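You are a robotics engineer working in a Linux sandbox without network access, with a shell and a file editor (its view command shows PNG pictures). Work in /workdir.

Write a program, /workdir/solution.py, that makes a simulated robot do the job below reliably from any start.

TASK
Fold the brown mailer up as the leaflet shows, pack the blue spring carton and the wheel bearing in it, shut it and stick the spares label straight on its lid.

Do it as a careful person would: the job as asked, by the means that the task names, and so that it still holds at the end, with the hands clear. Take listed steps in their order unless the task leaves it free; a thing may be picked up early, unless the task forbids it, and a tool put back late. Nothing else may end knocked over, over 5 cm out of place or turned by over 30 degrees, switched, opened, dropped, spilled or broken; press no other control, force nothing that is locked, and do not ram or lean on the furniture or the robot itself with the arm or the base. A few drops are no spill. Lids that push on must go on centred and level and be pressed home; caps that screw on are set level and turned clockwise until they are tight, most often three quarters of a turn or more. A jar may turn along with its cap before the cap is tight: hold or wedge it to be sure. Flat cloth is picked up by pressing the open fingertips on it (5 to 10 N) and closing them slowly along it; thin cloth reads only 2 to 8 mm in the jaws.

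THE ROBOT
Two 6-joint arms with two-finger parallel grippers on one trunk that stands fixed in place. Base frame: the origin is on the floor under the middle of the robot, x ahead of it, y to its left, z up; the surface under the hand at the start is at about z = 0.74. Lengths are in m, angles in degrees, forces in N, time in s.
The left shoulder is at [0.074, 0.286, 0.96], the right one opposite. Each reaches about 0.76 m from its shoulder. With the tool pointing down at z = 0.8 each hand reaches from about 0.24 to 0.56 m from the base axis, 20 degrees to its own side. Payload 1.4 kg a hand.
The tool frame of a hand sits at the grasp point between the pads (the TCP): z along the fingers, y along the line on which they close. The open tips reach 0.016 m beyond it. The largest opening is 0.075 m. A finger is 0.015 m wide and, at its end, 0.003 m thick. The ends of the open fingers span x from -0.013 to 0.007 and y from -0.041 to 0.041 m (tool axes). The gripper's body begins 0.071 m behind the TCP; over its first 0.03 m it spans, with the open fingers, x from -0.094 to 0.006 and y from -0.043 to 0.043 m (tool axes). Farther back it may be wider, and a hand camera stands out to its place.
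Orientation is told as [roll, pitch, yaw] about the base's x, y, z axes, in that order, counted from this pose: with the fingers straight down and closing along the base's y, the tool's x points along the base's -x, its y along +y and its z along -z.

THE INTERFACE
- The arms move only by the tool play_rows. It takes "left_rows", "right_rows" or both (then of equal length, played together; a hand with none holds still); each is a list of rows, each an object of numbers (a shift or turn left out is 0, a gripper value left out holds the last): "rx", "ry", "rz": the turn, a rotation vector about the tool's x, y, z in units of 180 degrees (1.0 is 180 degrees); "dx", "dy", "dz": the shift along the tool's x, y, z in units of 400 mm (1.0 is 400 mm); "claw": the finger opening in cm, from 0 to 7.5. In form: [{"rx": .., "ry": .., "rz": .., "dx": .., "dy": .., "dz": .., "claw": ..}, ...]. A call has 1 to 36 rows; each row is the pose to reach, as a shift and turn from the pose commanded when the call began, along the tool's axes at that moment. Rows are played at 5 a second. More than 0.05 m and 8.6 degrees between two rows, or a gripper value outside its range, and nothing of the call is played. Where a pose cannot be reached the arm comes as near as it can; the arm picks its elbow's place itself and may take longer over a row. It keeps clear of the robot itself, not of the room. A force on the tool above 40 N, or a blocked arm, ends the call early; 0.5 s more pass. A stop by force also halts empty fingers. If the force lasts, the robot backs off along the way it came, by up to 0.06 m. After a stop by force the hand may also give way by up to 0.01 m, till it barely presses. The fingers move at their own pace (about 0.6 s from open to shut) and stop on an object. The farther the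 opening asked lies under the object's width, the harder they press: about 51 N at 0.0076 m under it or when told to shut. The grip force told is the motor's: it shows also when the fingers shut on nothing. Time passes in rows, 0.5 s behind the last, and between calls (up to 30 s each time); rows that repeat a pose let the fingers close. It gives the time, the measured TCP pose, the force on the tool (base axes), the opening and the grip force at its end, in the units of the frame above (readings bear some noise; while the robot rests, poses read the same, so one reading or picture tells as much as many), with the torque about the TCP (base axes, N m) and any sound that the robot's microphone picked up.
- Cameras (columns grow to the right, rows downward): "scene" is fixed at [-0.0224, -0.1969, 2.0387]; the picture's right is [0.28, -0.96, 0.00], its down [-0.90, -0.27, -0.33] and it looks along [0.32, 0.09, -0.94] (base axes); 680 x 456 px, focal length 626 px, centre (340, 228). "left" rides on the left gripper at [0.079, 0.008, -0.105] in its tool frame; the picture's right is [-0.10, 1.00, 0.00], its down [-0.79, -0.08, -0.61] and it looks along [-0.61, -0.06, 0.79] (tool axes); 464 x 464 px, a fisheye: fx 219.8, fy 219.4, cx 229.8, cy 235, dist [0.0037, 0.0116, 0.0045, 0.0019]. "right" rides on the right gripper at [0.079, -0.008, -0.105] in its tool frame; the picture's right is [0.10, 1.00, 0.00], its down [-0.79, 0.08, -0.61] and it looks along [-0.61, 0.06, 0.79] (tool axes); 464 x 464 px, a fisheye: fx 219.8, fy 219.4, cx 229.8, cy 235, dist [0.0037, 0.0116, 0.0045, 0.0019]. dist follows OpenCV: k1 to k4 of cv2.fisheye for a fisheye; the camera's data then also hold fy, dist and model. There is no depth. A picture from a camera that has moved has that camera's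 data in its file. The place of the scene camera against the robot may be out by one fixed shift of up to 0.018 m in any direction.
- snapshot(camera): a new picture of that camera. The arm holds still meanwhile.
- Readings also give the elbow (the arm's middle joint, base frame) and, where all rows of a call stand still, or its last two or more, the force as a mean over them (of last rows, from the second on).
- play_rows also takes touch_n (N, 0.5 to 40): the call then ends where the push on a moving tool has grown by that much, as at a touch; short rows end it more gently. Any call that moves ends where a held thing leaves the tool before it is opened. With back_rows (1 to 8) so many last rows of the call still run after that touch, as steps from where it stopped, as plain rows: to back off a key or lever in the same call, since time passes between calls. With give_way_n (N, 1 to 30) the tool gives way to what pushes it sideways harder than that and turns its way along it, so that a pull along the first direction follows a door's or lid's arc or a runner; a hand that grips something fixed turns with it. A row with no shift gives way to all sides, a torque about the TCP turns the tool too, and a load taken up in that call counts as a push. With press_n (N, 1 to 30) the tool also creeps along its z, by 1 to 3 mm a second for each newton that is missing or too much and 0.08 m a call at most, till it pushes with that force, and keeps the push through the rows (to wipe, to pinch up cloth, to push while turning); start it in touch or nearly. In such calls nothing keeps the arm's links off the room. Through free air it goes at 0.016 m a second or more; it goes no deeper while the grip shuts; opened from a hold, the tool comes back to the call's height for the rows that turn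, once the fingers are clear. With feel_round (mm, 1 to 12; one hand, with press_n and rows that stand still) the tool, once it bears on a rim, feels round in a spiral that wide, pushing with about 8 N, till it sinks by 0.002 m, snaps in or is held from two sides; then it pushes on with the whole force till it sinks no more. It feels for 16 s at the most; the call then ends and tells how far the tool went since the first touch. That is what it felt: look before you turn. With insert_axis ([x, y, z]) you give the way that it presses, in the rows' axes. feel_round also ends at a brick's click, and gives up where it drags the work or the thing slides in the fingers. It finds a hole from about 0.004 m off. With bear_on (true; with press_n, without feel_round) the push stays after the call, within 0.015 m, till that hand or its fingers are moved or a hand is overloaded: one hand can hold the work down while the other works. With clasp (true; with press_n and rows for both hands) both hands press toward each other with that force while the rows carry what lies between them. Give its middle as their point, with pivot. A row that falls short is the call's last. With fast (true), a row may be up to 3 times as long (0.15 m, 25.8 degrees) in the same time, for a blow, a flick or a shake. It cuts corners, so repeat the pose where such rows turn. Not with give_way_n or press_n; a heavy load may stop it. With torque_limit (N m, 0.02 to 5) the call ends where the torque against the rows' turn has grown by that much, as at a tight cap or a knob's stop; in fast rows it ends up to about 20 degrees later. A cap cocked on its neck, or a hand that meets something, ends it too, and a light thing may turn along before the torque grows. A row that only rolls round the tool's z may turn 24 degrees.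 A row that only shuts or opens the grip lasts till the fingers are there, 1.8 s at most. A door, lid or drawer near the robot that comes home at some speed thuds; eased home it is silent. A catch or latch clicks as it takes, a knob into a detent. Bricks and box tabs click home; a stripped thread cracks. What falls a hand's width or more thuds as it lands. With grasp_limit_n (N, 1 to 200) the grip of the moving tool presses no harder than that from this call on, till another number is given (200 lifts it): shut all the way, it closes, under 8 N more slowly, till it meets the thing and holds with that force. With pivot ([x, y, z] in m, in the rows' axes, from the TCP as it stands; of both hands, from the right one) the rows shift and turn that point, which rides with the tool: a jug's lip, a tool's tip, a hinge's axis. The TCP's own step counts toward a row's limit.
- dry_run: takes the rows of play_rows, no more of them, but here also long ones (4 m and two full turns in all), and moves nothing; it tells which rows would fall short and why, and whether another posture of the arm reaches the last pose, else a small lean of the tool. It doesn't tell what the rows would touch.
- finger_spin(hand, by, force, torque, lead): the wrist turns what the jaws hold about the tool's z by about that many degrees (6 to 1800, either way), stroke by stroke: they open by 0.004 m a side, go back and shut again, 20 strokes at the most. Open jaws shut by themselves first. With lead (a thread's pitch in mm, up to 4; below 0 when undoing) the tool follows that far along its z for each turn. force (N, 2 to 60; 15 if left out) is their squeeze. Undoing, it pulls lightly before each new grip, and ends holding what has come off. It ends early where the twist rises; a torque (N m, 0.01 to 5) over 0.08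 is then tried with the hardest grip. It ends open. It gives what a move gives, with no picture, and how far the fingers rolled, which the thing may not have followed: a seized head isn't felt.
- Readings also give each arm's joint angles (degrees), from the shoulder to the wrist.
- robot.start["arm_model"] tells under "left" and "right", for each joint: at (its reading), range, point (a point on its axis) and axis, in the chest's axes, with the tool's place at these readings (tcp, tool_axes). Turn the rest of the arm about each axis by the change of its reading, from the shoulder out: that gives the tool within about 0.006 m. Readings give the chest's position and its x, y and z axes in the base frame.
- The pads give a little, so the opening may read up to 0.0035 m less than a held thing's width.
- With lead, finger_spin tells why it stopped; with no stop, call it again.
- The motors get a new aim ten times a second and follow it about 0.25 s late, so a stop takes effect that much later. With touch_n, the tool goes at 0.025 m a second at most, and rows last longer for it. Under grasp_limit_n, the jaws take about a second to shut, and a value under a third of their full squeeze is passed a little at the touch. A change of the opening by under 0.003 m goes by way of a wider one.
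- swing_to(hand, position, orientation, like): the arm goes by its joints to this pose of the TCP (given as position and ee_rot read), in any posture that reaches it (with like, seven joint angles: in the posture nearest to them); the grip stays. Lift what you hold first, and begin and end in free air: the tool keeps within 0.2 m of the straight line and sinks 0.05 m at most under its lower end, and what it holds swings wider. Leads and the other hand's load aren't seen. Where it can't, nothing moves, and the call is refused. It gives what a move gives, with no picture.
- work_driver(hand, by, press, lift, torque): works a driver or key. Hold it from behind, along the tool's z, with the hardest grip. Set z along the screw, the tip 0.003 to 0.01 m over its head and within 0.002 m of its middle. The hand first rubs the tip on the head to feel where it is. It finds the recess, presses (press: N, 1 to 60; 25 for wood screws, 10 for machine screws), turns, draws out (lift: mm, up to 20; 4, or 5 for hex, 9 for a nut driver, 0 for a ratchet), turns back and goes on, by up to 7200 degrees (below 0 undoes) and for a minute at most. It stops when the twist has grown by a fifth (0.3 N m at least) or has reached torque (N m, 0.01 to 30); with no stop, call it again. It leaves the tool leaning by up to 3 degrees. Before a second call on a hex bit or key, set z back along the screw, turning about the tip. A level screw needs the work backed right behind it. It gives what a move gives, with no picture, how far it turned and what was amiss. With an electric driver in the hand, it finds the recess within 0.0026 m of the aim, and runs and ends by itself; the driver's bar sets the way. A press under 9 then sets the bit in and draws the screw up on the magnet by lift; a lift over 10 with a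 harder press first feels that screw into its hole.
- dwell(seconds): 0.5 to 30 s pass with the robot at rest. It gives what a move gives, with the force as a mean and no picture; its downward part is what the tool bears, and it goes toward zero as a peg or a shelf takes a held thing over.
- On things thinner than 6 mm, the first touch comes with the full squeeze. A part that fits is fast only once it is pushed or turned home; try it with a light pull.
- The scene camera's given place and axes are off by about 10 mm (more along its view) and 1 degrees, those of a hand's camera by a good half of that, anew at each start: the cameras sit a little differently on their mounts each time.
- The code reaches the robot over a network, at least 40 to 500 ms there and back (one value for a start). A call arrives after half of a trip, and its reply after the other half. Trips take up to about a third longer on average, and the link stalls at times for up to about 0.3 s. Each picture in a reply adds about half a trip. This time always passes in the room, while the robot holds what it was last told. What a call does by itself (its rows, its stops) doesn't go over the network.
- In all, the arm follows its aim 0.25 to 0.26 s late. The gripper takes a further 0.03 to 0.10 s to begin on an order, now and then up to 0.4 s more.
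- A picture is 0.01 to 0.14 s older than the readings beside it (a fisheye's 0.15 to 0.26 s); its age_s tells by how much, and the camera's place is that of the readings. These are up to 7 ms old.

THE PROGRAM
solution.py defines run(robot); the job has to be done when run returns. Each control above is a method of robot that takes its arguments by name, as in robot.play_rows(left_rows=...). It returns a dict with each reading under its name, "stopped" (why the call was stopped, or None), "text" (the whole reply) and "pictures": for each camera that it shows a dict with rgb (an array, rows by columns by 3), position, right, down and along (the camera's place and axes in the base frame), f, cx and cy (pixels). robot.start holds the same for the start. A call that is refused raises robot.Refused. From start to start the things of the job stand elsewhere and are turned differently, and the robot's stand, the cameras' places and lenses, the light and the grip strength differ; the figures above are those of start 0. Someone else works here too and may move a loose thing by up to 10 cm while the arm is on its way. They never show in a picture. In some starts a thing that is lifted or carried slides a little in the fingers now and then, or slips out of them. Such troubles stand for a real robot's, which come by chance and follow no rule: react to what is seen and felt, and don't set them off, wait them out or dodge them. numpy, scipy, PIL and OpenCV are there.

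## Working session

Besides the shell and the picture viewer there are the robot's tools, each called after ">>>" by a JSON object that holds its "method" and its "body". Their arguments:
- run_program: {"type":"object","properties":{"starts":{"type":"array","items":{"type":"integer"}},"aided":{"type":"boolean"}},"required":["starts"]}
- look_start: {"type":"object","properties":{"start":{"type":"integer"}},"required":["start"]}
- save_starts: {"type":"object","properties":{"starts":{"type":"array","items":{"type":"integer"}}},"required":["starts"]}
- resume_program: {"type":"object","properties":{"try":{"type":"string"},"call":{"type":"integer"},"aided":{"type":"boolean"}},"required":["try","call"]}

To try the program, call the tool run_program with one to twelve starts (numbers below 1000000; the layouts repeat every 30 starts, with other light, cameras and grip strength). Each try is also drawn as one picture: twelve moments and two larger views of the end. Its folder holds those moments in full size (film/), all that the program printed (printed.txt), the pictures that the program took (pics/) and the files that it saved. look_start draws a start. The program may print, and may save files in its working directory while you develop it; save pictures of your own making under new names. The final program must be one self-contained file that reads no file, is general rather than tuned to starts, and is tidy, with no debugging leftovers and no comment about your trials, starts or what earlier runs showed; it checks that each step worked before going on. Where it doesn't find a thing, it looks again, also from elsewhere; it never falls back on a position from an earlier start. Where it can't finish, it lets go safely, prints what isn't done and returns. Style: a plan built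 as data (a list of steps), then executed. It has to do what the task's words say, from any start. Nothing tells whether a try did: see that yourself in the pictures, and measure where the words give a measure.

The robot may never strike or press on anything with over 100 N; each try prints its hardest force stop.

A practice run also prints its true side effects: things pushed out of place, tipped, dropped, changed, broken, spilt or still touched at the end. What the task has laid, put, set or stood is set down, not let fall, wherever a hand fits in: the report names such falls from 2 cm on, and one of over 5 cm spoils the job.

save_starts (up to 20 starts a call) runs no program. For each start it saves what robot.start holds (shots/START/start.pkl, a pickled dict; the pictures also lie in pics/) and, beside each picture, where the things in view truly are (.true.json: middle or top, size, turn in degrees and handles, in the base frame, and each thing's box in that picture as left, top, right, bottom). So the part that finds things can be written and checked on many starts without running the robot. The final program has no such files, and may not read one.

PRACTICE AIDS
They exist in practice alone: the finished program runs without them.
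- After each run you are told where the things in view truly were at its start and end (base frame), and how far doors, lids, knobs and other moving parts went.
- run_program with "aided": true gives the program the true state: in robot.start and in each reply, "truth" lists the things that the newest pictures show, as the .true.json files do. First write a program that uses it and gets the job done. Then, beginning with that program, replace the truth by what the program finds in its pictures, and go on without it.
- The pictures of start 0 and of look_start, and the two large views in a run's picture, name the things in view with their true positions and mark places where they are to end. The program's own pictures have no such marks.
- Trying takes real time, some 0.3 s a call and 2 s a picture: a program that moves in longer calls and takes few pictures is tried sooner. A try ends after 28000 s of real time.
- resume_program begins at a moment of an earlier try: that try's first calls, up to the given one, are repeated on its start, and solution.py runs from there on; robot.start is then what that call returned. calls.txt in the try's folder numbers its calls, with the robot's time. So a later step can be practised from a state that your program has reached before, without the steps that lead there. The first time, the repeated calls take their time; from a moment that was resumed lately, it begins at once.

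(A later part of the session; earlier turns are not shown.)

```bash
cd /workdir && cat src/world.py src/sight.py src/find.py src/clear.py
```

```text
# --------------------------------------------------- what is known, and how well

STIFFNESS = np.array([80.0, 80.0, 80.0, 10.0, 10.0, 10.0])
OFFSET, SAG, BASE, MOUNT, DRIFT = slice(0, 6), slice(6, 12), slice(12, 18), slice(18, 24), slice(24, 30)
ARM_SPREAD = np.r_[[2.0] * 6, 0.01, 0.05, 0.1, 0.3, 0.4, 0.01, [0.002] * 3, [0.004] * 3,
                   [0.004] * 3, [0.008] * 3, [0.0008] * 3, [0.004] * 3]
ARM_SAG = np.array([0.0, 0.0, 0.0, 0.4, 0.0, 0.0])
PART = {"left": np.arange(0, 30), "right": np.arange(30, 60), "scene": np.arange(60, 66),
        "box": np.arange(66, 72), "folds": np.arange(72, 72 + len(BLANK.names))}


def twist(before, after):
    """The small motion from one frame to another, as shift and turn about the origin."""
    spin = after[:3, :3] @ before[:3, :3].T - np.eye(3)
    w = np.array([spin[2, 1] - spin[1, 2], spin[0, 2] - spin[2, 0], spin[1, 0] - spin[0, 1]]) / 2
    return np.r_[after[:3, 3] - before[:3, 3] - np.cross(w, before[:3, 3]), w]


class World:
    """One Kalman filter over the arms' errors, the cameras' places and the mailer's shape."""

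    def __init__(self, start):
        self.chains = {s: Chain(start, s) for s in SIDES}
        self.mounts = {s: inverse(tool_reading(start, s)) @ View(start["pictures"][s]).pose for s in SIDES}
        self.last_seen = {s: self.chains[s].at.copy() for s in SIDES}
        spread = np.r_[ARM_SPREAD, ARM_SPREAD, [0.012] * 3, [0.02] * 3, [1e-4] * 6, [0.1] * len(BLANK.names)]
        self.x = np.zeros(len(spread))
        self.cov = np.diag(spread ** 2)
        for side in SIDES:
            self.x[PART[side][SAG]] = ARM_SAG

    def box(self, x=None):
        v = (self.x if x is None else x)[PART["box"]]
        return frame(turn(UP, v[5]) @ turn((0, 1, 0), v[4]) @ turn((1, 0, 0), v[3]), v[:3] + TABLE * UP)

    def panels(self, x=None):
        return BLANK.frames(self.box(x), (self.x if x is None else x)[PART["folds"]])

    def supposing(self, box, folds):
        angles = [folds.get(name, angle) for name, angle in zip(BLANK.names, self.x[PART["folds"]])]
        return BLANK.frames(self.box() if box is None else box, angles)

    def fold(self, name):
        return self.x[PART["folds"][BLANK.index[name]]]

    def forget(self, entries, values, spreads):
        self.x[entries] = values
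        self.cov[entries, :] = self.cov[:, entries] = 0.0
        self.cov[entries, entries] = np.square(spreads)

    def put_box(self, x, y, yaw, shift=0.005, spin=2.0):
        self.forget(PART["box"], (x, y, 0, 0, 0, yaw), (shift, shift, 0.0007, 0.3, 0.3, spin))

    def loosen_box(self, shift, spin):
        """Allow for the mailer having slid by about so much."""
        entries = PART["box"][[0, 1, 5]]
        self.cov[entries, entries] += np.square((shift, shift, spin))

    def loosened(self, shift, spin):
        twin = copy(self)
        twin.cov = self.cov.copy()
        twin.loosen_box(shift, spin)
        return twin

    def moved(self, box):
        """The state with the mailer at another place."""
        x = self.x.copy()
        x[PART["box"][[0, 1, 5]]] += (*(box - self.box())[:2, 3], wrap(heading(box) - heading(self.box())))
        return x

    def put_fold(self, name, angle, spread):
        self.forget(PART["folds"][[BLANK.index[name]]], angle, spread)

    def joint_error(self, side, q, v):
        return v[OFFSET] + v[SAG] * self.chains[side].weight_torque(q)

    def nearness(self, side, q):
        return 0.9 * np.exp(-np.square(q - self.last_seen[side]).sum() / (2 * 25.0 ** 2))

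    def true_tool(self, side, q, x=None, fresh=False):
        """Where the tool truly is at these joint readings."""
        v = (self.x if x is None else x)[PART[side]]
        drift = v[DRIFT] * (1.0 if fresh else self.nearness(side, q))
        return nudge(v[BASE]) @ self.chains[side].forward(q + self.joint_error(side, q, v)) @ nudge(drift)

    def readings_for(self, side, goal):
        """Joint readings at which the tool truly is at the goal."""
        chain, v = self.chains[side], self.x[PART[side]]
        goal = inverse(nudge(v[BASE])) @ goal
        q = chain.solve(goal) - v[OFFSET]
        exact = chain.solve(goal @ inverse(nudge(v[DRIFT] * self.nearness(side, q))))
        return exact - self.joint_error(side, exact - self.joint_error(side, q, v), v)

    def mount(self, side, x):
        v = x[PART[side]][MOUNT]
        return frame(None, v[:3]) @ self.mounts[side] @ nudge(np.r_[0, 0, 0, v[3:]])

    def camera(self, shot, x=None):
        x = self.x if x is None else x
        if shot.camera == "scene":
            return shot.given @ nudge(x[PART["scene"]])
        return self.true_tool(shot.camera, shot.joints, x, True) @ self.mount(shot.camera, x)

    def arrive(self, shot):
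        """Let the part of an arm's error that belongs to one posture fade with the way since."""
        if shot.camera in SIDES:
            keep, entries = self.nearness(shot.camera, shot.joints), PART[shot.camera][DRIFT]
            self.x[entries] *= keep
            self.cov[entries, :] *= keep
            self.cov[:, entries] *= keep
            self.cov[entries, entries] += (1 - keep ** 2) * ARM_SPREAD[DRIFT] ** 2
            self.last_seen[shot.camera] = shot.joints

    def twists(self, shot, x):
        """For each panel, how it moves against the camera with each entry of the state."""
        out = np.zeros((len(BLANK.names), 6, len(x)))
        camera, box, panels = self.camera(shot, x), self.box(x), self.panels(x)
        for k in np.r_[PART[shot.camera], PART["box"]]:
            y = x.copy()
            y[k] += 1e-5
            moved = twist(box, self.box(y)) if k in PART["box"] else -twist(camera, self.camera(shot, y))
            out[:, :, k] = moved / 1e-5
        for k in range(1, len(panels)):
            axis = panels[k][:3, :3] @ BLANK.axes[k] * np.radians(1)
            out[BLANK.moved_by[:, k], :, PART["folds"][k]] = np.r_[
                np.cross(carry(panels[k], BLANK.pivots[k]), axis), axis]
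        return out

    def posterior(self, jac, weights):
        return np.linalg.solve(np.eye(len(self.x)) + self.cov @ (jac.T * weights) @ jac, self.cov)

    def absorb(self, x, cov):
        self.x, self.cov = x, (cov + cov.T) / 2

    def see_fingertips(self, shot):
        """Fix a hand camera's place on its mount from the open fingertips in its picture."""
        side = shot.camera
        found, quality, corners = find_tips(shot, self.mount(side, self.x), side)
        if quality < 0.1:
            return False

        def expected(x):
            return shot.pixels(carry(inverse(self.mount(side, x)), corners)).ravel()

        x = self.x.copy()
        for _ in range(3):
            jac = np.zeros((4, len(x)))
            for k in PART[side][MOUNT]:
                jac[:, k] = (expected(x + 1e-5 * np.eye(len(x))[k]) - expected(x)) / 1e-5
            weights = np.full(4, 0.3 ** -2)
            cov = self.posterior(jac, weights)
            x = self.x + cov @ (jac.T * weights) @ (found.ravel() - expected(x) + jac @ (x - self.x))
        self.absorb(x, cov)
        return True


# ------------------------------------------------- following the mailer's edges

class Shot(View):
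    """A picture, with what the edge search needs of it."""

    def __init__(self, data, camera, world):
        super().__init__(data)
        self.camera, self.given = camera, self.pose
        if camera in SIDES:
            self.joints = world.chains[camera].solve(self.given @ inverse(world.mounts[camera]))
        smooth = cv2.GaussianBlur(self.rgb.astype("f4"), (0, 0), 0.7)
        self.light, self.blue = smooth.mean(-1), smooth[..., 2].copy()
        self.warmth = np.log((smooth[..., 0] + 6) / (smooth[..., 2] + 6))
        self.smooth, self.white = smooth, None
        self.hidden = np.zeros(self.light.shape, "f4")

    def table_colour(self):
        """The colour of the bare table, if the picture shows much of it."""
        x, y = np.meshgrid(np.arange(0.34, 0.62, 0.01), np.arange(-0.5, 0.5, 0.01))
        pixels = self.project(np.stack([x, y, 0 * x + TABLE], -1))
        colours = sample(self.smooth, pixels)[self.inside(pixels) & (sample(self.hidden, pixels) == 0)]
        if len(colours) > 500:
            low, high = np.percentile(colours[:, 2], (72, 92))
            return np.median(colours[(colours[:, 2] >= low) & (colours[:, 2] <= high)], 0)
        return np.full(3, 255.0)

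    def rise(self, points, step):
        """How much paler the picture is a step beyond these points than a step before them; NaN where it can't tell."""
        pixels = [self.project(points + way) for way in (-step, step)]
        before, beyond = (np.where(self.inside(p) & (sample(self.hidden, p) == 0), sample(self.blue, p) + 5, np.nan) for p in pixels)
        return np.log(beyond / before)

    def hide(self, centres, radii):
        """Rule out what these balls cover."""
        local = carry(inverse(self.pose), centres)
        room = np.square(local).sum(1) - np.square(radii)
        ahead = room > np.square(radii)
        height, width = self.light.shape
        rays = self.rays(np.stack(np.meshgrid(np.arange(0.5, width, 2), np.arange(0.5, height, 2)), -1))
        covered = (rays @ local[ahead].T > np.sqrt(room[ahead])).any(-1)
        self.hidden = np.maximum(self.hidden, cv2.resize(covered.astype("f4"), (width, height)))

    def evidence(self, colour):
        """For each pixel, whether it has this colour (1) or not (-1); 0 where it can't tell."""
        red, green, blue = np.moveaxis(np.log((self.smooth + 4) / (self.white + 4)), -1, 0)
        light = self.light / self.white.mean()
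        lit = np.clip((light - 0.15) / 0.1, 0, 1)
        redness, warmth = red - green, red - blue
        if colour == "card":
            value = np.minimum.reduce([(redness - 0.09) / 0.03, (0.4 - redness) / 0.05, (0.62 - green + blue) / 0.1])
        elif colour == "pale":
            value = (0.07 - redness) / 0.04
        elif colour == "dark":
            value, lit = (0.48 - light) / 0.14, 1
        else:
            value = grey_closing((-warmth - 0.3) / 0.15, 9) if colour == "blue" else (redness - 0.33) / 0.1
            lit = np.clip((light - 0.08) / 0.08, 0, 1)
        return (np.clip(value, -1, 1) * lit * (1 - self.hidden)).astype("f4")

    def inside(self, pixels, margin=6):
        height, width = self.light.shape
        ok = (pixels > margin).all(-1) & (pixels < np.array([width, height]) - margin).all(-1)
        return ok & (np.linalg.norm(pixels - self.centre, axis=-1) < 228 if self.dist is not None else True)


class Edges:
    """The edges of the mailer that a picture should show, for one guess of the state."""

    def __init__(self, world, shot, x):
        panels, camera = world.panels(x), world.camera(shot, x)
        eye, owners = camera[:3, 3], panels[BLANK.owner]
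        axes = owners[:, :3, :3]
        local_eye = np.einsum("nji,nj->ni", axes, eye - owners[:, :3, 3])
        cut_seen = ((local_eye - BLANK.points) * BLANK.normals).sum(1) > 0
        level = np.where((local_eye[:, 2] > CARD / 2) != cut_seen, CARD, 0.0)
        points = np.einsum("nij,nj->ni", axes, BLANK.points + level[:, None] * UP) + owners[:, :3, 3]
        ways = np.einsum("nij,nj->ni", axes, np.cross(UP, BLANK.normals))
        into = np.einsum("nij,nj->ni", axes, -0.002 * BLANK.normals + (CARD / 2 - level[:, None]) * UP)
        to_camera = inverse(camera)
        pixels = shot.pixels(carry(to_camera, points))
        slopes = np.stack([(shot.pixels(carry(to_camera, points + 1e-5 * e)) - pixels) / 1e-5 for e in np.eye(3)], -1)
        along = np.einsum("nij,nj->ni", slopes, ways)
        across = np.c_[along[:, 1], -along[:, 0]] / (np.linalg.norm(along, axis=1, keepdims=True) + 1e-9)
        across *= -np.sign((across * np.einsum("nij,nj->ni", slopes, into)).sum(1))[:, None]

        def behind(offset):
            return BLANK.hits(panels, eye, shot.rays(pixels + offset * across) @ camera[:3, :3].T)[0]

        own, near, far = behind(-1.2), behind(1.5), behind(5.0)
        keep = shot.inside(pixels) & (carry(to_camera, points)[:, 2] > 0) & (np.linalg.norm(along, axis=1) > 120)
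        keep &= (own == BLANK.owner) & (near < 0) & (far < 0) & (sample(shot.hidden, pixels[None])[0] == 0)
        self.owner, self.pixels, self.across = BLANK.owner[keep], pixels[keep], across[keep]
        pull = np.einsum("ni,nij->nj", across, slopes)[keep]
        self.wrench = np.c_[pull, np.cross(points[keep], pull)]

    def jacobian(self, twists):
        return np.einsum("ni,nij->nj", self.wrench, twists[self.owner])

    def search(self, shot, reach):
        """How far across each edge the picture has it (pixels), and whether it was found."""
        ticks = np.arange(-np.ceil(reach.max()) - 3, np.ceil(reach.max()) + 3.01, 0.5)
        at = self.pixels[:, None] + self.across[:, None] * ticks[:, None]
        blue, warmth, light = sample(shot.blue, at), sample(shot.warmth, at), sample(shot.light, at)
        step = blue[:, 8:-4] - blue[:, 4:-8]
        ticks = ticks[6:-6]
        score = step * (warmth[:, :-12] - warmth[:, 12:] > 0.15) * (light[:, 12:] > light[:, :-12])
        score *= (light[:, :-12] > 0.2 * light[:, 12:]) * (np.abs(ticks) <= reach[:, None])
        best = np.clip((score * np.exp(-0.5 * (ticks / reach[:, None]) ** 2)).argmax(1), 1, len(ticks) - 2)
        rows = np.arange(len(best))
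        before, peak, after = (step[rows, best + k] for k in (-1, 0, 1))
        found = (score[rows, best] > 10) & (peak >= np.maximum(before, after) - 1)
        return ticks[best] + 0.5 * np.clip(0.5 * (before - after) / (before - 2 * peak + after - 1e-6), -1, 1), found


def silhouette(shot, panels):
    """The pixels that the mailer covers."""
    local = carry(inverse(shot.pose), BLANK.rim(panels))
    pixels = np.round(np.clip(shot.pixels(local), -500, 1200) * 4).astype(np.int32)
    outline = np.zeros(shot.light.shape, "f4")
    for k in range(len(BLANK.names)):
        rim = pixels[(BLANK.owner == k) & (local[:, 2] > 0)]
        if len(rim) > 2:
            cv2.fillPoly(outline, [rim], 1, shift=2)
    return outline


Fit = namedtuple("Fit", "x cov count share surprise")


def follow_edges(world, shot, x=None, limit=30.0):
    """Fit the state to a picture, beginning at x and searching so many pixels at the most.

    The fit tells how many edge points agree, their share of those that agree or disagree, and how unlikely the change is.
    """
    x = world.x.copy() if x is None else x.copy()
    twists = world.twists(shot, x)
    for _ in range(7):
        edges = Edges(world, shot, x)
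        if len(edges.owner) < 8:
            return Fit(world.x, world.cov, 0, 0.0, 0.0)
        jac = edges.jacobian(twists)
        doubt = np.sqrt(np.maximum(np.einsum("ni,ni->n", jac @ world.cov, jac), 0))
        reach = np.clip(2.5 * doubt + 2, 2.5, limit)
        offsets, found = edges.search(shot, reach)
        target, change = offsets + jac @ (x - world.x), x - world.x
        for scale in (1.0, 0.5, 0.25, 0.15, 0.15):
            weights = found / (1 + ((target - jac @ change) / np.maximum(0.7, scale * reach)) ** 2) / 1.5 ** 2
            cov = world.posterior(jac, weights)
            change = cov @ (jac.T * weights) @ target
        x, limit = world.x + change, max(3.0, min(limit, reach.max()) * 0.6)
    agree = found & (np.abs(target - jac @ change) < 1.2)
    inner, outer = sample(shot.evidence("card"), edges.pixels + edges.across * [[[-2.0]], [[4.0]]])
    disagree = ~agree & ((inner < -0.5) | (outer > 0.5))
    share = agree.sum() / (agree.sum() + disagree.sum() + 1)
    return Fit(x, cov, agree.sum(), share, change @ np.linalg.solve(world.cov, change))


# ------------------------------------------------------- finding things in a picture

ITEMS = {"carton": (0.085, 0.045, 0.019), "bearing": (0.047, 0.047, 0.017)}
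LABEL = (0.06, 0.09, 0.0)
FEEDER, FEEDER_MIDDLE = (0.12, 0.118, 0.075), (0.0, 0.038, -0.0375)
LEAFLET_LEAN = 36.0

Looks = namedtuple("Looks", "colour parts height swing cell")
Match = namedtuple("Match", "pose score agreement")


def corners(size, middle=(0, 0, 0)):
    return np.array(list(product((-0.5, 0.5), repeat=3))) * size + middle


def disc(radius, height):
    return np.array([(*np.multiply(radius, cos_sin(a)), height) for a in range(0, 360, 15)])


def printed(*points):
    """Points on the leaflet, given in mm to the left and up the sheet from the middle of its foot."""
    cos, sin = cos_sin(LEAFLET_LEAN)
    return np.array([(up * sin, left, up * cos) for left, up in points]) / 1000


# Each part is a convex patch with the colour (1), without it (-1) or unknown (0); around them the colour is absent.
LOOKS = {
    "carton": Looks("blue", [(corners(ITEMS["carton"]), 1)], 0.0095, 90, 0.0045),
    "bearing": Looks("red", [(disc(0.019, 0.0085), 1), (disc(0.012, 0.0085), -1)], 0.0085, 0, 0.002),
    "feeder": Looks("dark", [(corners((0.12, 0.11, 0.075), FEEDER_MIDDLE), 1), (corners(LABEL), -1)], 0.075, 180, 0.005),
    "label": Looks("pale", [(corners(LABEL), 1)], 0.0622, 30, 0.002),
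    "label's far half": Looks("pale", [(corners(LABEL), 0), (corners((0.06, 0.045, 0), (0, 0.0225, 0)), 1)], 0.0622, 25, 0.002),
    "leaflet": Looks("card", [(printed((157, 40), (157, 55), (125, 78), (49, 52), (49, 37), (82, 7)), 1),
                              (printed((-44, 7), (-44, 74), (-158, 74), (-158, 7)), 1),
                              (printed((-95, 16), (-95, 66), (-130, 66), (-130, 16)), -1)], 0.0, 15, 0.005),
}


def mailer_looks(world):
    panels = inverse(world.box()) @ world.panels()
    return Looks("card", [(carry(p, np.c_[o, 0 * o[:, 0]]), 1) for p, o in zip(panels, BLANK.outlines)], 0.0, 180, 0.009)


def match(shot, looks, pose, reach, spins, cell):
    """The best place of a thing within reach (m) of a pose, among these turns, in a picture laid flat at its height."""
    eye, middle = shot.pose[:3, 3], pose[:3, 3]

    def flattened(points):
        return (eye - middle + (points - eye) * (middle[2] - eye[2]) / np.minimum(points[:, 2:] - eye[2], -0.04))[:, :2] / cell

    poses = [pose @ frame(turn(UP, spin)) for spin in spins]
    patches = [[flattened(carry(p, points)) for points, _ in looks.parts] for p in poses]
    border = int(np.ceil(2 * looks.cell / cell))
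    half = min(int(max(np.abs(patch).max() for group in patches for patch in group)) + border + 1, 220)
    far = np.ceil(np.broadcast_to(reach, 2) / cell).astype(int)
    x, y = np.meshgrid(*(np.arange(-half - n, half + n + 1) * cell for n in far))
    local = carry(inverse(shot.pose), middle + np.stack([x, y, 0 * x], -1))
    pixels = shot.pixels(local)
    seen = sample(shot.evidence(looks.colour), pixels) * (shot.inside(pixels, 1) & (local[..., 2] > 0))
    best = Match(pose, -1.0, 0.0)
    for turned, group in zip(poses, patches):
        kernel, covered = np.zeros((2, 2 * half + 1, 2 * half + 1), "f4")
        for patch, (_, weight) in zip(group, looks.parts):
            hull = cv2.convexHull(np.round((patch + half) * 16).astype(np.int32))
            cv2.fillConvexPoly(kernel, hull, weight, shift=4)
            cv2.fillConvexPoly(covered, hull, 1, shift=4)
        kernel -= cv2.dilate(covered, cv2.getStructuringElement(cv2.MORPH_ELLIPSE, (2 * border + 1,) * 2)) - covered
        sides = [np.maximum(sign * kernel, 0) for sign in (1, -1)]
        kernel = (sides[0] / (sides[0].sum() + 1) - sides[1] / (sides[1].sum() + 1)) / 2
        scores = cv2.matchTemplate(seen, kernel, cv2.TM_CCORR)
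        if scores.max() > best.score:
            rows, columns = np.nonzero(scores > scores.max() - 0.001)
            row, column = np.unravel_index(scores.argmax(), scores.shape)
            near = np.hypot(rows - row, columns - column) < 4
            shift = (np.array([columns[near].mean(), rows[near].mean()]) - far) * cell
            known = np.abs(seen[row:row + len(kernel), column:column + len(kernel)] * kernel).sum()
            best = Match(frame(None, (*shift, 0)) @ turned, scores.max(), scores.max() / (known + 1e-6))
    return best


def locate(shot, looks, pose, reach, swing=None, rounds=3):
    """Search for a thing, from coarse to fine."""
    size = max(np.linalg.norm(points[:, :2], axis=1).max() for points, _ in looks.parts)
    swing, cell = looks.swing if swing is None else min(swing, looks.swing), looks.cell
    for _ in range(rounds):
        step = np.degrees(1.5 * cell / size)
        found = match(shot, looks, pose, reach, steps(-swing, swing, step), cell)
        pose, reach, swing, cell = found.pose, 3 * cell, min(swing, 1.2 * step), cell / 2.5
    return found


# ------------------------------------------------------------ room for the arms

def hand_balls():
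    """Balls that fill a shut hand (x, y, z, radius), and the finger that each rides on (or 0)."""
    balls = []
    for finger in (-1, 1):
        for z in (14, 6, -4, -16, -30, -44, -57):
            radius = 1.5 + 0.125 * (16 - z)
            for x in np.linspace(6 - radius, radius - 2 - 0.77 * (16 - z), 2 if z > -10 else 3):
                balls.append((x, finger * radius, z, radius, finger))
        balls.append((-84, finger * 10, -64, 10, finger))
    balls += [(x, y, -80, 12, 0) for x in (-82, -56, -31, -6) for y in (-45, -15, 15, 45)]
    balls += [(-44, 0, -115, 31, 0), (-44, 0, -142, 31, 0), (-44, 0, -168, 38, 0)]
    balls += [(15, 0, -130, 8, 0), (40, 0, -123, 8, 0), (62, 0, -117, 8, 0), (86, 0, -112, 22, 0)]
    balls = np.array(balls, float)
    return balls[:, :3] / 1000, balls[:, 3] / 1000, balls[:, 4]


HAND_CENTRES, HAND_RADII, HAND_FINGER = hand_balls()
ARM_RADII = np.array([0.036, 0.036, 0.042, 0.036, 0.036, 0.042, 0.048, 0.055])
RADII = np.r_[HAND_RADII, ARM_RADII]
WIDE_RADII = np.r_[HAND_RADII + 0.011, ARM_RADII + (0.011, 0.011, 0.014, 0.018, 0.02, 0.02, 0.016, 0.011)]
IS_FINGER = np.r_[HAND_FINGER != 0, np.zeros(len(ARM_RADII), bool)]


def arm_balls(chain, q, tool, gap):
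    """Centres of the balls that fill a hand and its forearm."""
    links = chain.links(q)
    elbow, knuckle = carry(links[2], chain.points[2]), carry(links[3], chain.points[3])
    wrist = carry(tool, chain.wrist)
    outward = np.cross(links[3][:3, :3] @ chain.axes[3] * chain.senses[3], wrist - knuckle) / chain.lengths[2]
    arm = [wrist - 0.05 * outward, (wrist + knuckle) / 2 - 0.04 * outward, *np.linspace(knuckle, elbow, 6)]
    hand = carry(tool, HAND_CENTRES + np.outer(HAND_FINGER, (0, gap / 2, 0)))
    return np.vstack([hand, arm])


SHAPES = {**{name: (size, frame()) for name, size in ITEMS.items()},
          "feeder": (FEEDER, frame(None, FEEDER_MIDDLE)),
          "leaflet": ((0.02, 0.44, 0.3), frame(turn((0, 1, 0), LEAFLET_LEAN)) @ frame(None, (0, 0, 0.15))),
          "wall": ((3.0, 0.4, 3.0), frame(None, (0, 0.245, 0))),
          "beam": ((0.316, 1.6, 0.085), frame())}


class Block:
    """A box-shaped thing in the room."""

    def __init__(self, name, pose):
        size, offset = SHAPES[name]
        self.name, self.pose, self.body, self.size = name, pose, pose @ offset, np.array(size)

    def distance(self, points):
        out = np.abs((points - self.body[:3, 3]) @ self.body[:3, :3]) - self.size / 2
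        return np.linalg.norm(np.maximum(out, 0), axis=-1) + np.minimum(out.max(-1), 0)


BEAM = Block("beam", frame(None, (0.0, 0.0, 0.8225)))


def trunk_distance(points):
    return np.minimum(BEAM.distance(points), points[:, 0] - 0.09)
```

```bash
cd /workdir && cat src/rig.py src/spots.py
```

```text
# ---------------------------------------------------------- moving the hands

class Spot:
    """Where a hand is to be, what it pushes with there, how far it is open, and how the mailer then is."""

    def __init__(self, pose, point=(0, 0, TIP), force=(0, 0, 0), claw=None, box=None, folds=None, touch=()):
        self.pose, self.point, self.force = pose, np.asarray(point, float), np.asarray(force, float)
        self.claw, self.box, self.folds, self.touch = claw, box, folds or {}, touch


def other(side):
    return SIDES[1 - SIDES.index(side)]


class Rig:
    """The two arms and the cameras, commanded in true places."""

    def __init__(self, robot):
        self.robot, self.reply = robot, robot.start
        self.world = World(robot.start)
        self.aim = {s: self.joints(s) for s in SIDES}
        self.things, self.clicks = {}, 0
        self.whites = {camera: np.full(3, 255.0) for camera in robot.start["pictures"]}
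        self.holder = self.held_box = self.load = self.station = self.label = None
        self.finished, self.places = set(), {}

    def joints(self, side):
        return self.world.chains[side].solve(tool_reading(self.reply, side))

    def tool(self, side):
        return self.world.true_tool(side, self.joints(side))

    def gap(self, side):
        return self.reply[side + "_finger_gap"]

    def command(self, side, spot, q=None):
        """Joint aims that put the hand on the spot, leaning into the spot's force."""
        q = self.world.readings_for(side, spot.pose) if q is None else q
        wrench = np.r_[spot.force, np.cross(spot.pose[:3, :3] @ spot.point, spot.force)]
        return q + np.degrees(self.world.chains[side].jacobian(q)[1].T @ wrench / STIFFNESS)

    def balls(self, side, q=None, gap=None, aim=None):
        """An arm's balls where they truly are, and where the robot's own guard takes them to be."""
        chain, gap = self.world.chains[side], self.gap(side) if gap is None else gap
        q, aim = (self.joints(side), self.aim[side]) if q is None else (q, q if aim is None else aim)
        return arm_balls(chain, q, self.world.true_tool(side, q), gap), arm_balls(chain, aim, chain.forward(aim), gap)

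    def room(self, balls, mate, panels, touch=None):
        """The least distance from an arm to anything else, and to what.

        At work (touch names the panels that the fingers may meet) the table and the fingers need less of it.
        """
        centres = balls[0]
        card, table = BLANK.distances(panels, centres) - RADII, centres[:, 2] - RADII - TABLE
        if touch is not None:
            lying = panels[:, 2, 2] > 0.995
            card += 0.012 * (lying[:, None] | IS_FINGER)
            card[np.outer(lying | [name in touch for name in BLANK.names], IS_FINGER)] = 1.0
            table = table[~IS_FINGER] + 0.012
        gaps = dict(zip(BLANK.names, card.min(1)), table=table.min(), trunk=min((trunk_distance(c) - RADII)[:-4].min() for c in balls))
        gaps.update({b.name: (b.distance(centres) - RADII + 0.012 * IS_FINGER * (b.name in (touch or ()))).min()
                     for b in self.things.values()})
        if mate is not None:
            gaps["other arm"] = min((cdist(own, others) - radii[:, None] - radii).min()
                                    for own, others, radii in zip(balls, mate, (RADII + 0.002, WIDE_RADII)))
        return min((gap, name) for name, gap in gaps.items())

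    def reach(self, side, spot):
        """How well the joints allow a spot, a degree counting as 2 mm, and what limits it."""
        chain, q = self.world.chains[side], self.world.readings_for(side, spot.pose)
        aim = self.command(side, spot, q) if spot.force.any() else q
        slack = np.minimum(chain.slack(q), chain.slack(aim)) - (0, 0, 12, 0, 10, 0)
        stretch = min(chain.spare(q), chain.spare(aim)) - 0.007
        return min((slack.min() * 0.002, f"joint {slack.argmin() + 1}"), (stretch, "full stretch")), q, aim

    def margin(self, side, spots, mate=None, least=-1.0):
        """How well a hand can work at these spots (m of room), and what limits it; gives up below least."""
        worst, gap, chain, postures = (1.0, ""), 0.03, self.world.chains[side], []
        for spot in spots:
            limit, q, aim = self.reach(side, spot)
            worst = min(worst, limit)
            postures.append((q, aim))
            if worst[0] < least:
                return worst
        for spot, (q, aim) in zip(spots, postures):
            gap = gap if spot.claw is None else spot.claw
            panels = self.world.supposing(spot.box, spot.folds)
            worst = min(worst, self.room(self.balls(side, q, gap, aim), mate, panels, spot.touch),
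                        ((0.115 - apart(chain.forward(q), chain.forward(aim))[0]) / 2, "softness"))
            if worst[0] < least:
                break
        return worst

    def rows(self, side, aims, step, swing, by_joints=False):
        """Rows through joint aims (each with its opening), at most step (m) and swing (degrees) apart."""
        chain, q, out = self.world.chains[side], self.aim[side], []
        for goal, claw in aims:
            goal = np.clip(goal, chain.limits[:, 0] + 1, chain.limits[:, 1] - 1)
            pose, end = chain.forward(q), chain.forward(goal)
            count = max(1, int(np.ceil(max(np.divide(apart(pose, end), (step, swing))))))
            while True:
                shares = np.arange(1, count + 1) / count
                poses = [chain.forward(q + s * (goal - q)) if by_joints else blend(pose, end, s) for s in shares]
                if all(d < min(0.049, 1.2 * step) and a < 8.4 for d, a in map(apart, [pose] + poses, poses)):
                    break
                count += 1
            out += [(p, claw) for p in poses]
            q = goal
        return out

    def play(self, paths, rest=1, **options):
        """Play rows for one hand or both; tells whether all of them were reached."""
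        count = max(map(len, paths.values())) + rest
        paths = {s: rows + rows[-1:] * (count - len(rows)) for s, rows in paths.items()}
        for first in range(0, count, 36):
            call = {}
            for side, rows in paths.items():
                call[side + "_rows"] = []
                for pose, claw in rows[first:first + 36]:
                    change = inverse(self.world.chains[side].forward(self.aim[side])) @ pose
                    values = (*change[:3, 3] / 0.4, *rotvec(change[:3, :3]) / np.pi)
                    row = dict(zip(("dx", "dy", "dz", "rx", "ry", "rz"), map(float, values)))
                    call[side + "_rows"].append(row if claw is None else {**row, "claw": float(claw) * 100})
            aims = {s: self.world.chains[s].solve(rows[first:first + 36][-1][0]) for s, rows in paths.items()}
            if not self.heed(self.robot.play_rows(**call, **options), aims):
                return False
        return True

    def heed(self, reply, aims):
        """Take in a reply. A stop makes both hands forget their aims, so the one that stood still gets its own back."""
        still = {s: q for s, q in self.aim.items() if s not in aims}
        short = [s for s in SIDES if reply["stopped"] or any(k.startswith(s + " hand out of reach") for k in reply)]
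        self.reply, self.clicks = reply, self.clicks + reply.get("heard", "").count("click")
        self.aim.update({**aims, **{s: self.joints(s) for s in short}})
        if reply["stopped"] and len(still) == 1 and self.holder and self.holder.side in still:
            self.play({s: self.rows(s, [(q, None)], 0.02, 5) for s, q in still.items()}, 0)
        return not short

    def dwell(self, seconds):
        self.heed(self.robot.dwell(seconds=seconds), {})

    def path(self, side, spots, step=0.03, swing=7.0):
        return self.rows(side, [(self.command(side, s), s.claw) for s in spots], step, swing)

    def move(self, side, spots, step=0.03, swing=7.0, rest=1, **options):
        return self.play({side: self.path(side, spots, step, swing)}, rest, **options)

    def trace(self, side, spots, lead=(0, 0, 0)):
        """Go through spots one by one, aiming ahead by a lead that grows with how far the hand falls short."""
        for spot in spots:
            ahead = copy(spot)
            ahead.pose = frame(None, lead) @ spot.pose
            self.move(side, [ahead], 0.006, 3, 2)
            lead = np.clip(lead + 0.6 * (carry(spot.pose, spot.point) - carry(self.tool(side), spot.point)), -0.01, 0.01)
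        return lead

    def route(self, side, goal, gap, clear):
        """Joint postures that lead a hand through free air to the goal, or None."""
        chain, start = self.world.chains[side], self.joints(side)
        mate, panels = self.balls(other(side)), self.world.panels()

        def room(q):
            return self.room(self.balls(side, q, gap), mate, panels)[0]

        ends = [(chain.forward(q), room(q)) for q in (start, goal)]

        def free(a, b):
            for share in np.linspace(0, 1, int(np.abs(b - a).max() / 3) + 2)[1:]:
                q = a + share * (b - a)
                need = min(clear, *(r - 0.002 + 0.25 * apart(pose, chain.forward(q))[0] for pose, r in ends))
                if room(q) < need:
                    return False
            return True

        def lifted(q, lift, draw):
            pose = chain.forward(q)
            q = chain.solve(frame(None, lift * UP - draw * pose[:3, 2]) @ pose)
            return np.clip(q, chain.limits[:, 0] + 4, chain.limits[:, 1] - 4)

        if free(start, goal):
            return [goal]
        ways = [(lift, draw) for lift in (0.0, 0.04, 0.09, 0.16, 0.24) for draw in (0.0, 0.05, 0.11)]
        outs = [q for q in (lifted(start, *w) for w in ways) if free(start, q)]
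        ins = [q for q in (lifted(goal, *w) for w in ways) if free(q, goal)]
        home = chain.solve(parking(side))
        for via in ([], [lifted((start + home) / 2, 0.1, 0)], [home]):
            for legs in sorted(([a, *via, b] for a in outs for b in ins),
                               key=lambda legs: np.abs(np.diff([start, *legs, goal], axis=0)).sum())[:60]:
                if all(map(free, legs, legs[1:])):
                    return legs + [goal]
        return None

    def travel(self, side, spot, rest=2, **options):
        """Take a hand to a spot through free air."""
        gap = max(self.gap(side), spot.claw or 0)
        for clear in (0.03, 0.014, 0.005):
            legs = self.route(side, self.command(side, spot), gap, clear)
            if legs:
                return self.play({side: self.rows(side, [(q, spot.claw) for q in legs], 0.04, 8.0, True)}, rest, **options)
        return False

    def shoot(self, camera):
        shot = Shot(self.robot.snapshot(camera=camera)["pictures"][camera], camera, self.world)
        self.world.arrive(shot)
        return self.prepare(shot)

    def prepare(self, shot):
        """Give a picture its true place and its white, and rule out the arms in it."""
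        shot.pose = self.world.camera(shot)
        for side in SIDES:
            chain, (centres, _) = self.world.chains[side], self.balls(side)
            shot.hide(centres, RADII + (0.001 if side == shot.camera else 0.01))
            shot.hide(np.linspace(centres[-1], chain.points[1], 7), np.full(7, 0.055))
        if self.whites[shot.camera].max() > 240:
            self.whites[shot.camera] = min(self.whites[shot.camera], shot.table_colour(), key=np.sum)
        shot.white = self.whites[shot.camera]
        return shot


def parking(side):
    sign = 1 if side == "left" else -1
    return frame(attitude(40 * sign, -15, 0), (0.33, 0.5 * sign, 0.96))


# ------------------------------------------------------ where the fingers go

Stance = namedtuple("Stance", "side name flip pitch along lag", defaults=[0.0])
Stick = namedtuple("Stick", "toward follow lean camera out up")
SIGN = {"left": -1, "right": 1}
LENGTH = {"front wall": 59.0, "tuck flap": 54.0, "left inner wall": 57.8, "right inner wall": 57.8}
SCOOP_LEAN, SCOOP_GAP, DEEP, UPRIGHT = 52.0, 30.0, 30.0, 88.0
LOWEST = 90 - SCOOP_LEAN
FLAP_BEND, TUCK_DEPTH, TUCK_GAP, BACKING = 104.0, 32.0, 44.0, 26.0
SKIN = np.array([(x, finger * (3 + 0.25 * s), 16 - s) for s in range(0, 76, 2) for finger in (-1, 0, 1)
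                 for x in np.linspace(6, -2 - 0.77 * s, 5)]) / 1000
PACK_PITCH, ITEM_SQUEEZE, RAISED = -35.0, 30, 20.0
PACKED = {"carton": -0.029, "bearing": 0.031}
LABEL_PLACE = (0.017, 0.0, 0.0622)


def settled(angle):
    """Where a crease comes to rest after it was bent this far."""
    return 0.565 * (angle - 9)


def raised(pose, millimetres):
    return frame(None, millimetres / 1000 * UP) @ pose


def assuming(spots, folds):
    for spot in spots:
        spot.folds = {**folds, **spot.folds}
    return spots


class Site:
    """Spots at a crease that lies on the table: u outward from it and z up, in mm.

    The stance tells which finger is the outer one, how the hand is pitched and where along the crease it works.
    """

    def __init__(self, box, stance):
        k = BLANK.index[stance.name]
        self.box, self.stance = box, stance
        across = stance.flip * BLANK.runs[k]
        self.frame = box @ frame(np.c_[np.cross(across, UP), across, UP], BLANK.pivots[k] * (1, 1, 0))

    def spot(self, u, z, lean=0.0, finger=0, gap=0.0, push=(0, 0), claw=None, folds=None, touch=None):
        """The middle of the fingertips, or the outer (1) or inner (-1) one, at u and z."""
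        flip, pitch, along = self.stance[2:5]
        axes = turn((1, 0, 0), -flip * lean) @ attitude(pitch=pitch)
        point = np.array([0.004, flip * finger * gap / 2000, TIP])
        pose = self.frame @ frame(axes, np.array([along, flip * u, z]) / 1000 - axes @ point)
        return Spot(pose, point, self.frame[:3, :3] @ (0, flip * push[0], push[1]),
                    None if claw is None else claw / 1000, self.box, folds, touch or (self.stance.name,))

    def on(self, angle, radius=DEEP, press=0.0, claw=None, folds=None):
        """The fingers along the flap as it stands at this angle."""
        cos, sin = cos_sin(angle)
        return self.spot(radius * cos, 1.5 + radius * sin, 90 - angle, push=(0, -press), claw=claw,
                         folds={self.stance.name: angle} if folds is None else folds)

    def prising(self, height, roll, gap, press=0.0, claw=None):
        return self.spot(LENGTH[self.stance.name] - 68, 3 + height, -roll, -1, gap, (0, -press), claw)

    def scooping(self, inside, height, push=0.0):
        return self.spot(LENGTH[self.stance.name] - inside, height, SCOOP_LEAN, 1, SCOOP_GAP, (-push, 0), SCOOP_GAP)

    def pick_up_path(self):
        return [self.prising(0, -3.5, 74, 21, 74), self.prising(0, 17, 60, 20, 60), self.scooping(-14, 4),
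                self.scooping(14, 4), self.on(70, 45, 4, 3)]

    def bend_path(self, first, last):
        return [self.on(first, 72, claw=SCOOP_GAP)] + [self.on(a, press=4, claw=3) for a in steps(first, last, 35)]


def handle(box, stance, wall=UPRIGHT, push=(0, 0), lag=None, lid=0.0, back=0.0, claw=None, flap=None):
    """The tuck flap between the fingers, with the back wall at this angle and the hand lag degrees further round."""
    lag = stance.lag if lag is None else lag
    flap = lag if flap is None else flap
    links = ((59.2, wall), (109.3, wall + lid), (DEEP, wall + lid + flap), (back, wall + lid + lag))
    u, z = sum(length * np.array(cos_sin(angle)) for length, angle in links)
    return Site(box, stance._replace(name="back wall")).spot(
        u, 1.5 + z, 90 - wall - lid - lag, push=push, claw=claw,
        folds={"back wall": wall, "lid": lid, "tuck flap": flap}, touch=("tuck flap",))


def holding(box, stance, press=0.0, wall=UPRIGHT):
    """A hand that has the mailer by its front wall, by its tuck flap or by a finished side wall."""
    if stance.name == "front wall":
        return Site(box, stance).on(wall, press=press)
    if stance.name == "tuck flap":
        return handle(box, stance, wall, (0, -press))
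    return astride(box, stance, 0, press)


def side_panels(side):
    return [f"{side} {n}" for n in ("outer wall", "wall top", "inner wall", "front ear", "back ear")]


def astride(box, stance, back=0.0, press=0.0, claw=None):
    """The fingers on both sides of a finished side wall, or drawn back from there."""
    spot = Site(box, stance).spot(-3.4, DEEP, push=(0, -press), claw=claw, touch=side_panels(stance.name.split()[0]))
    spot.pose = spot.pose @ frame(None, (0, 0, -back / 1000))
    return spot


def floor_finger(box, yaw, pitch, along, height, press=0.0):
    """The shut fingers over the middle of the floor, pointing down and toward the lid."""
    axes, point = attitude(90 + yaw, pitch), np.array([0.004, 0, TIP])
    pose = box @ frame(axes, np.array([along, -6 - 0.6 * max(height - 16, 0), height]) / 1000 - axes @ point)
    return Spot(pose, point, -press * UP, 0.0, box, None, ("floor",))


def sweeping(world, box, name, stick, angle, off=0.0, push=0.0, folds=None):
    """The shut fingers against the outside of an ear or a wing that stands at this angle."""
    sign, k = SIGN[name.split()[0]], BLANK.index[name]
    toward, camera = stick.toward - stick.follow * max(angle, 0), stick.camera
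    if sign < 0:
        toward, camera = 180 - toward, 180 - camera
    cos, sin = cos_sin(toward)
    axes = box[:3, :3] @ turn((-sin, cos, 0), stick.lean) @ attitude(camera + 180)
    folds = {**(folds or {}), name: angle}
    panel = world.supposing(box, folds)[k]
    pose = frame(axes, carry(panel, (sign * stick.out / 1000, stick.up / 1000, 0)) - axes @ (0.002, 0, TIP))
    skin = carry(inverse(panel) @ pose, SKIN)
    depth = skin[BLANK.panel_at(skin) == k, 2].max(initial=0.0) + off / 1000
    return Spot(frame(None, -depth * panel[:3, 2]) @ pose, force=push * panel[:3, 2], claw=0, box=box, folds=folds,
                touch=(name,))


STICKS = {"front ear": [Stick(-35, 0, 28, -80, 127, -85)],
          "back ear": [Stick(-8, 0.45, 53, -95, 127, 85)],
          "lid wing": [Stick(t, f, lean, camera, 120, 180) for lean in (55, 68, 42) for t, f in ((0, 0.45), (-20, 0.3))
                       for camera in (-95, -60)]}


def tipped(box, side, angle):
    """The mailer stood up on the crease of one side."""
    return box @ about((0, SIGN[side], 0), (SIGN[side] * 0.0933, 0, CARD / 2), angle)


class Roll:
    """The spots of one hand that stands a side wall up and rolls it over the ears."""

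    def __init__(self, box, side, pitch=-34):
        self.site = Site(box, Stance(side, f"{side} outer wall", -SIGN[side], pitch, 0))
        self.names = side_panels(side)

    def spot(self, u, z, lean, finger, gap, folds, push=(0, 0), claw=None):
        return self.site.spot(u, z, lean, finger, gap, push, gap if claw is None else claw,
                              dict(zip(self.names, folds)), self.names)

    def under(self, angle, flap, radius=104.0, push=1.2):
        cos, sin = cos_sin(angle)
        return self.spot(radius * cos + 4 * sin, radius * sin - 4 * cos, np.interp(angle, (40, 88), (38, 45)), 0, 0,
                         (max(flap, angle + 5), 0, 0), (-push * sin, push * cos))

    def behind(self, angle, back=0.0):
        """The open fingers round a flap that is curled already, or drawn back from there."""
        cos, sin = cos_sin(angle)
        u, z = np.array([44 * cos + 8 * sin, 44 * sin - 8 * cos]) + back * np.array(cos_sin(40))
        return self.spot(u, z, 50, 1, 74, (angle, 55, 50))

    def opening(self):
        return [self.spot(9, 96, 45, 0, 0, (88, 0, 0), (-1.2, 0))] + [
            self.spot(3, 94, 45, -1, gap, (90, 0, 0), (-1.5, 0)) for gap in (12, 24, 36, 48, 60)]

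    def over(self):
        return [self.spot(-12, 94, 45, -1, 60, (90, 10, 10), (-3, -1)),
                self.spot(-26, 88, 45, -1, 60, (90, 20, 20), (-3, -2)),
                self.spot(2.5, 35, 45, 1, 60, (90, 35, 35), (-2, -3))]

    def down(self):
        return [self.spot(2.5, z, lean, 1, gap, (90, fold, fold), (-1, -3))
                for lean, gap, z, fold in ((30, 52, 32, 48), (15, 46, 28, 62), (0, 40, 23, 72))]

    def shutting(self):
        return [self.spot(2, 21, 0, 1, gap, (90, 90, 90), (0, -1)) for gap in (34, 27, 21)] + [
            self.spot(2, 21, 0, 1, 9, (90, 90, 90), claw=0)]

    def seating(self, claw):
        return self.spot(-3.4, 16, 0, 0, 0, (90, 90, 90), (0, -5 if claw == 0 else 0), claw)

    def leaving(self):
        spots = [self.spot(u, z, lean, 0, 34, (90, 90, 90)) for u, z, lean in ((-3, 18, 0), (-3, 50, 7), (-6, 82, 22))]
        for spot, forward in zip(spots, (0, 0.012, 0.012)):
            spot.pose = frame(None, -forward * self.site.box[:3, 1]) @ spot.pose
        return spots

    def topping(self, height, press=0.0):
        """The side of the shut fingers across the top of the wall."""
        return self.spot(-21, 60 + height, 52, 0, 0, (90, 90, 90), (0, -press))

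    def outline(self):
        return [self.under(10, 20, 145, 0), self.under(45, 20), self.opening()[-1], self.over()[-1], *self.down()[1:]]


def straddling(box, stance, wall, lid, flap, gap=TUCK_GAP, axis=None, off=0.0):
    """The front fingertip on the outside of the tuck flap, pushing as its crease and the lid's need it.

    Unless the fingers' angle is given (as axis, 90 being upright), the back fingertip lies on the lid.
    """
    up, along, over = (np.array(cos_sin(a)) for a in (wall, wall + lid, wall + lid + flap))
    outward, top = np.array([over[1], -over[0]]), np.array([along[1], -along[0]])
    corner = (0, 1.5) + 59.2 * up + 109.3 * along
    tip = corner + TUCK_DEPTH * over + (1.5 + off) * outward
    if axis is None:
        axis = wall + lid - 90 + np.degrees(np.arcsin(((corner - tip) @ top + 1.5) / gap))
    tip += 3 * max(np.dot(cos_sin(axis + 90), -outward), 0) * outward
    bent, leaning = 3.5 * max(flap - settled(FLAP_BEND), 0), 150 * min(lid / 9, 1) + 0.4 * lid
    cos, sin = cos_sin(flap)
    push = -bent / TUCK_DEPTH * outward + (leaning - bent * (1 + 109.3 * cos / TUCK_DEPTH)) / (109.3 * sin) * over
    return Site(box, stance).spot(*tip, 90 - axis, -1, gap, push * (off == 0), gap,
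                                  {"back wall": wall, "lid": lid, "tuck flap": flap}, ("tuck flap", "lid"))


def on_lid(box, stance, lid, axis, gap, height=0.0, press=0.0):
    """The back fingertip on the front of the lid, whose flap is in the mailer."""
    cos, sin = cos_sin(lid)
    u, z = (-80 * sin + (1.5 + height) * cos, 60.7 + 80 * cos + (1.5 + height) * sin)
    return Site(box, stance).spot(u, z, 90 - axis, 1, gap, (-press * cos, -press * sin), gap,
                                  {"back wall": 90, "lid": lid, "tuck flap": np.interp(lid, (70, 90), (97, 88))},
                                  ("tuck flap", "lid"))


def backing(box, stance, off=0.0, height=0.0, press=0.0):
    """The open hand behind the back wall, with its fingertips on the table."""
    return Site(box, stance).spot(BACKING + off, height, -2, -1, 74, (0, -press), 74, touch=("back wall", "lid"))


def dabbing(label, yaw, x, y, height, press=0.0):
    """The shut fingers on a point of the label (mm from its middle)."""
    axes, point = attitude(heading(label) + yaw, -35), np.array([0.005, 0, TIP])
    return Spot(frame(axes, carry(label, np.array([x, y, height]) / 1000) - axes @ point), point, -press * UP, 0, touch=("lid",))


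def grip_on(name, yaw, pitch, short=0.0, roll=0.0):
    """The hand's pose in an item's frame, perhaps short of its middle and leaning to one side."""
    axes = turn(UP, yaw) @ turn((1, 0, 0), roll) @ attitude(0, pitch)
    low = 0.0035 + 0.035 * abs(cos_sin(roll)[1]) - ITEMS[name][2] / 2
    return frame(axes, low * UP - axes @ (0.004, 0, TIP) + axes[:, 0] * (1, 1, 0) * (0.004 + short))


class Tab(Site):
    """Spots at the free end of the label: u outward from that end and z over the label, in mm."""

    def __init__(self, label, stance):
        self.box, self.stance = None, stance
        across = np.array([0.0, -stance.flip, 0.0])
        self.frame = label @ frame(np.c_[np.cross(across, UP), across, UP], (0, -LABEL[1] / 2, 0))

    def taking(self, lean):
        """From the free air in front of the feeder, round the label's end, and off with it."""
        cos = cos_sin(lean)[0]
        way = ((22, 22 * cos, 30), (2, 2, 30), (-2.5 - 15 * cos, 0, 30), (-8, 7, 0), (0, 14, 0), (15, 34, 0), (25, 90, 0))
        return [self.spot(u, z, lean, claw=claw, touch=("feeder",) if u < 5 else None) for u, z, claw in way]

    def laying(self, lean):
        """Down till the label's far half lies on the lid, and away from its end."""
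        way = ((-21, 90, 0), (-21, 40, 0), (-20, 17, 0), (-20, 19, 16), (-5, 21, 16), (8, 32, 16), (12, 80, 16))
        return [self.spot(u, z, lean, claw=claw, touch=("lid",)) for u, z, claw in way]
```

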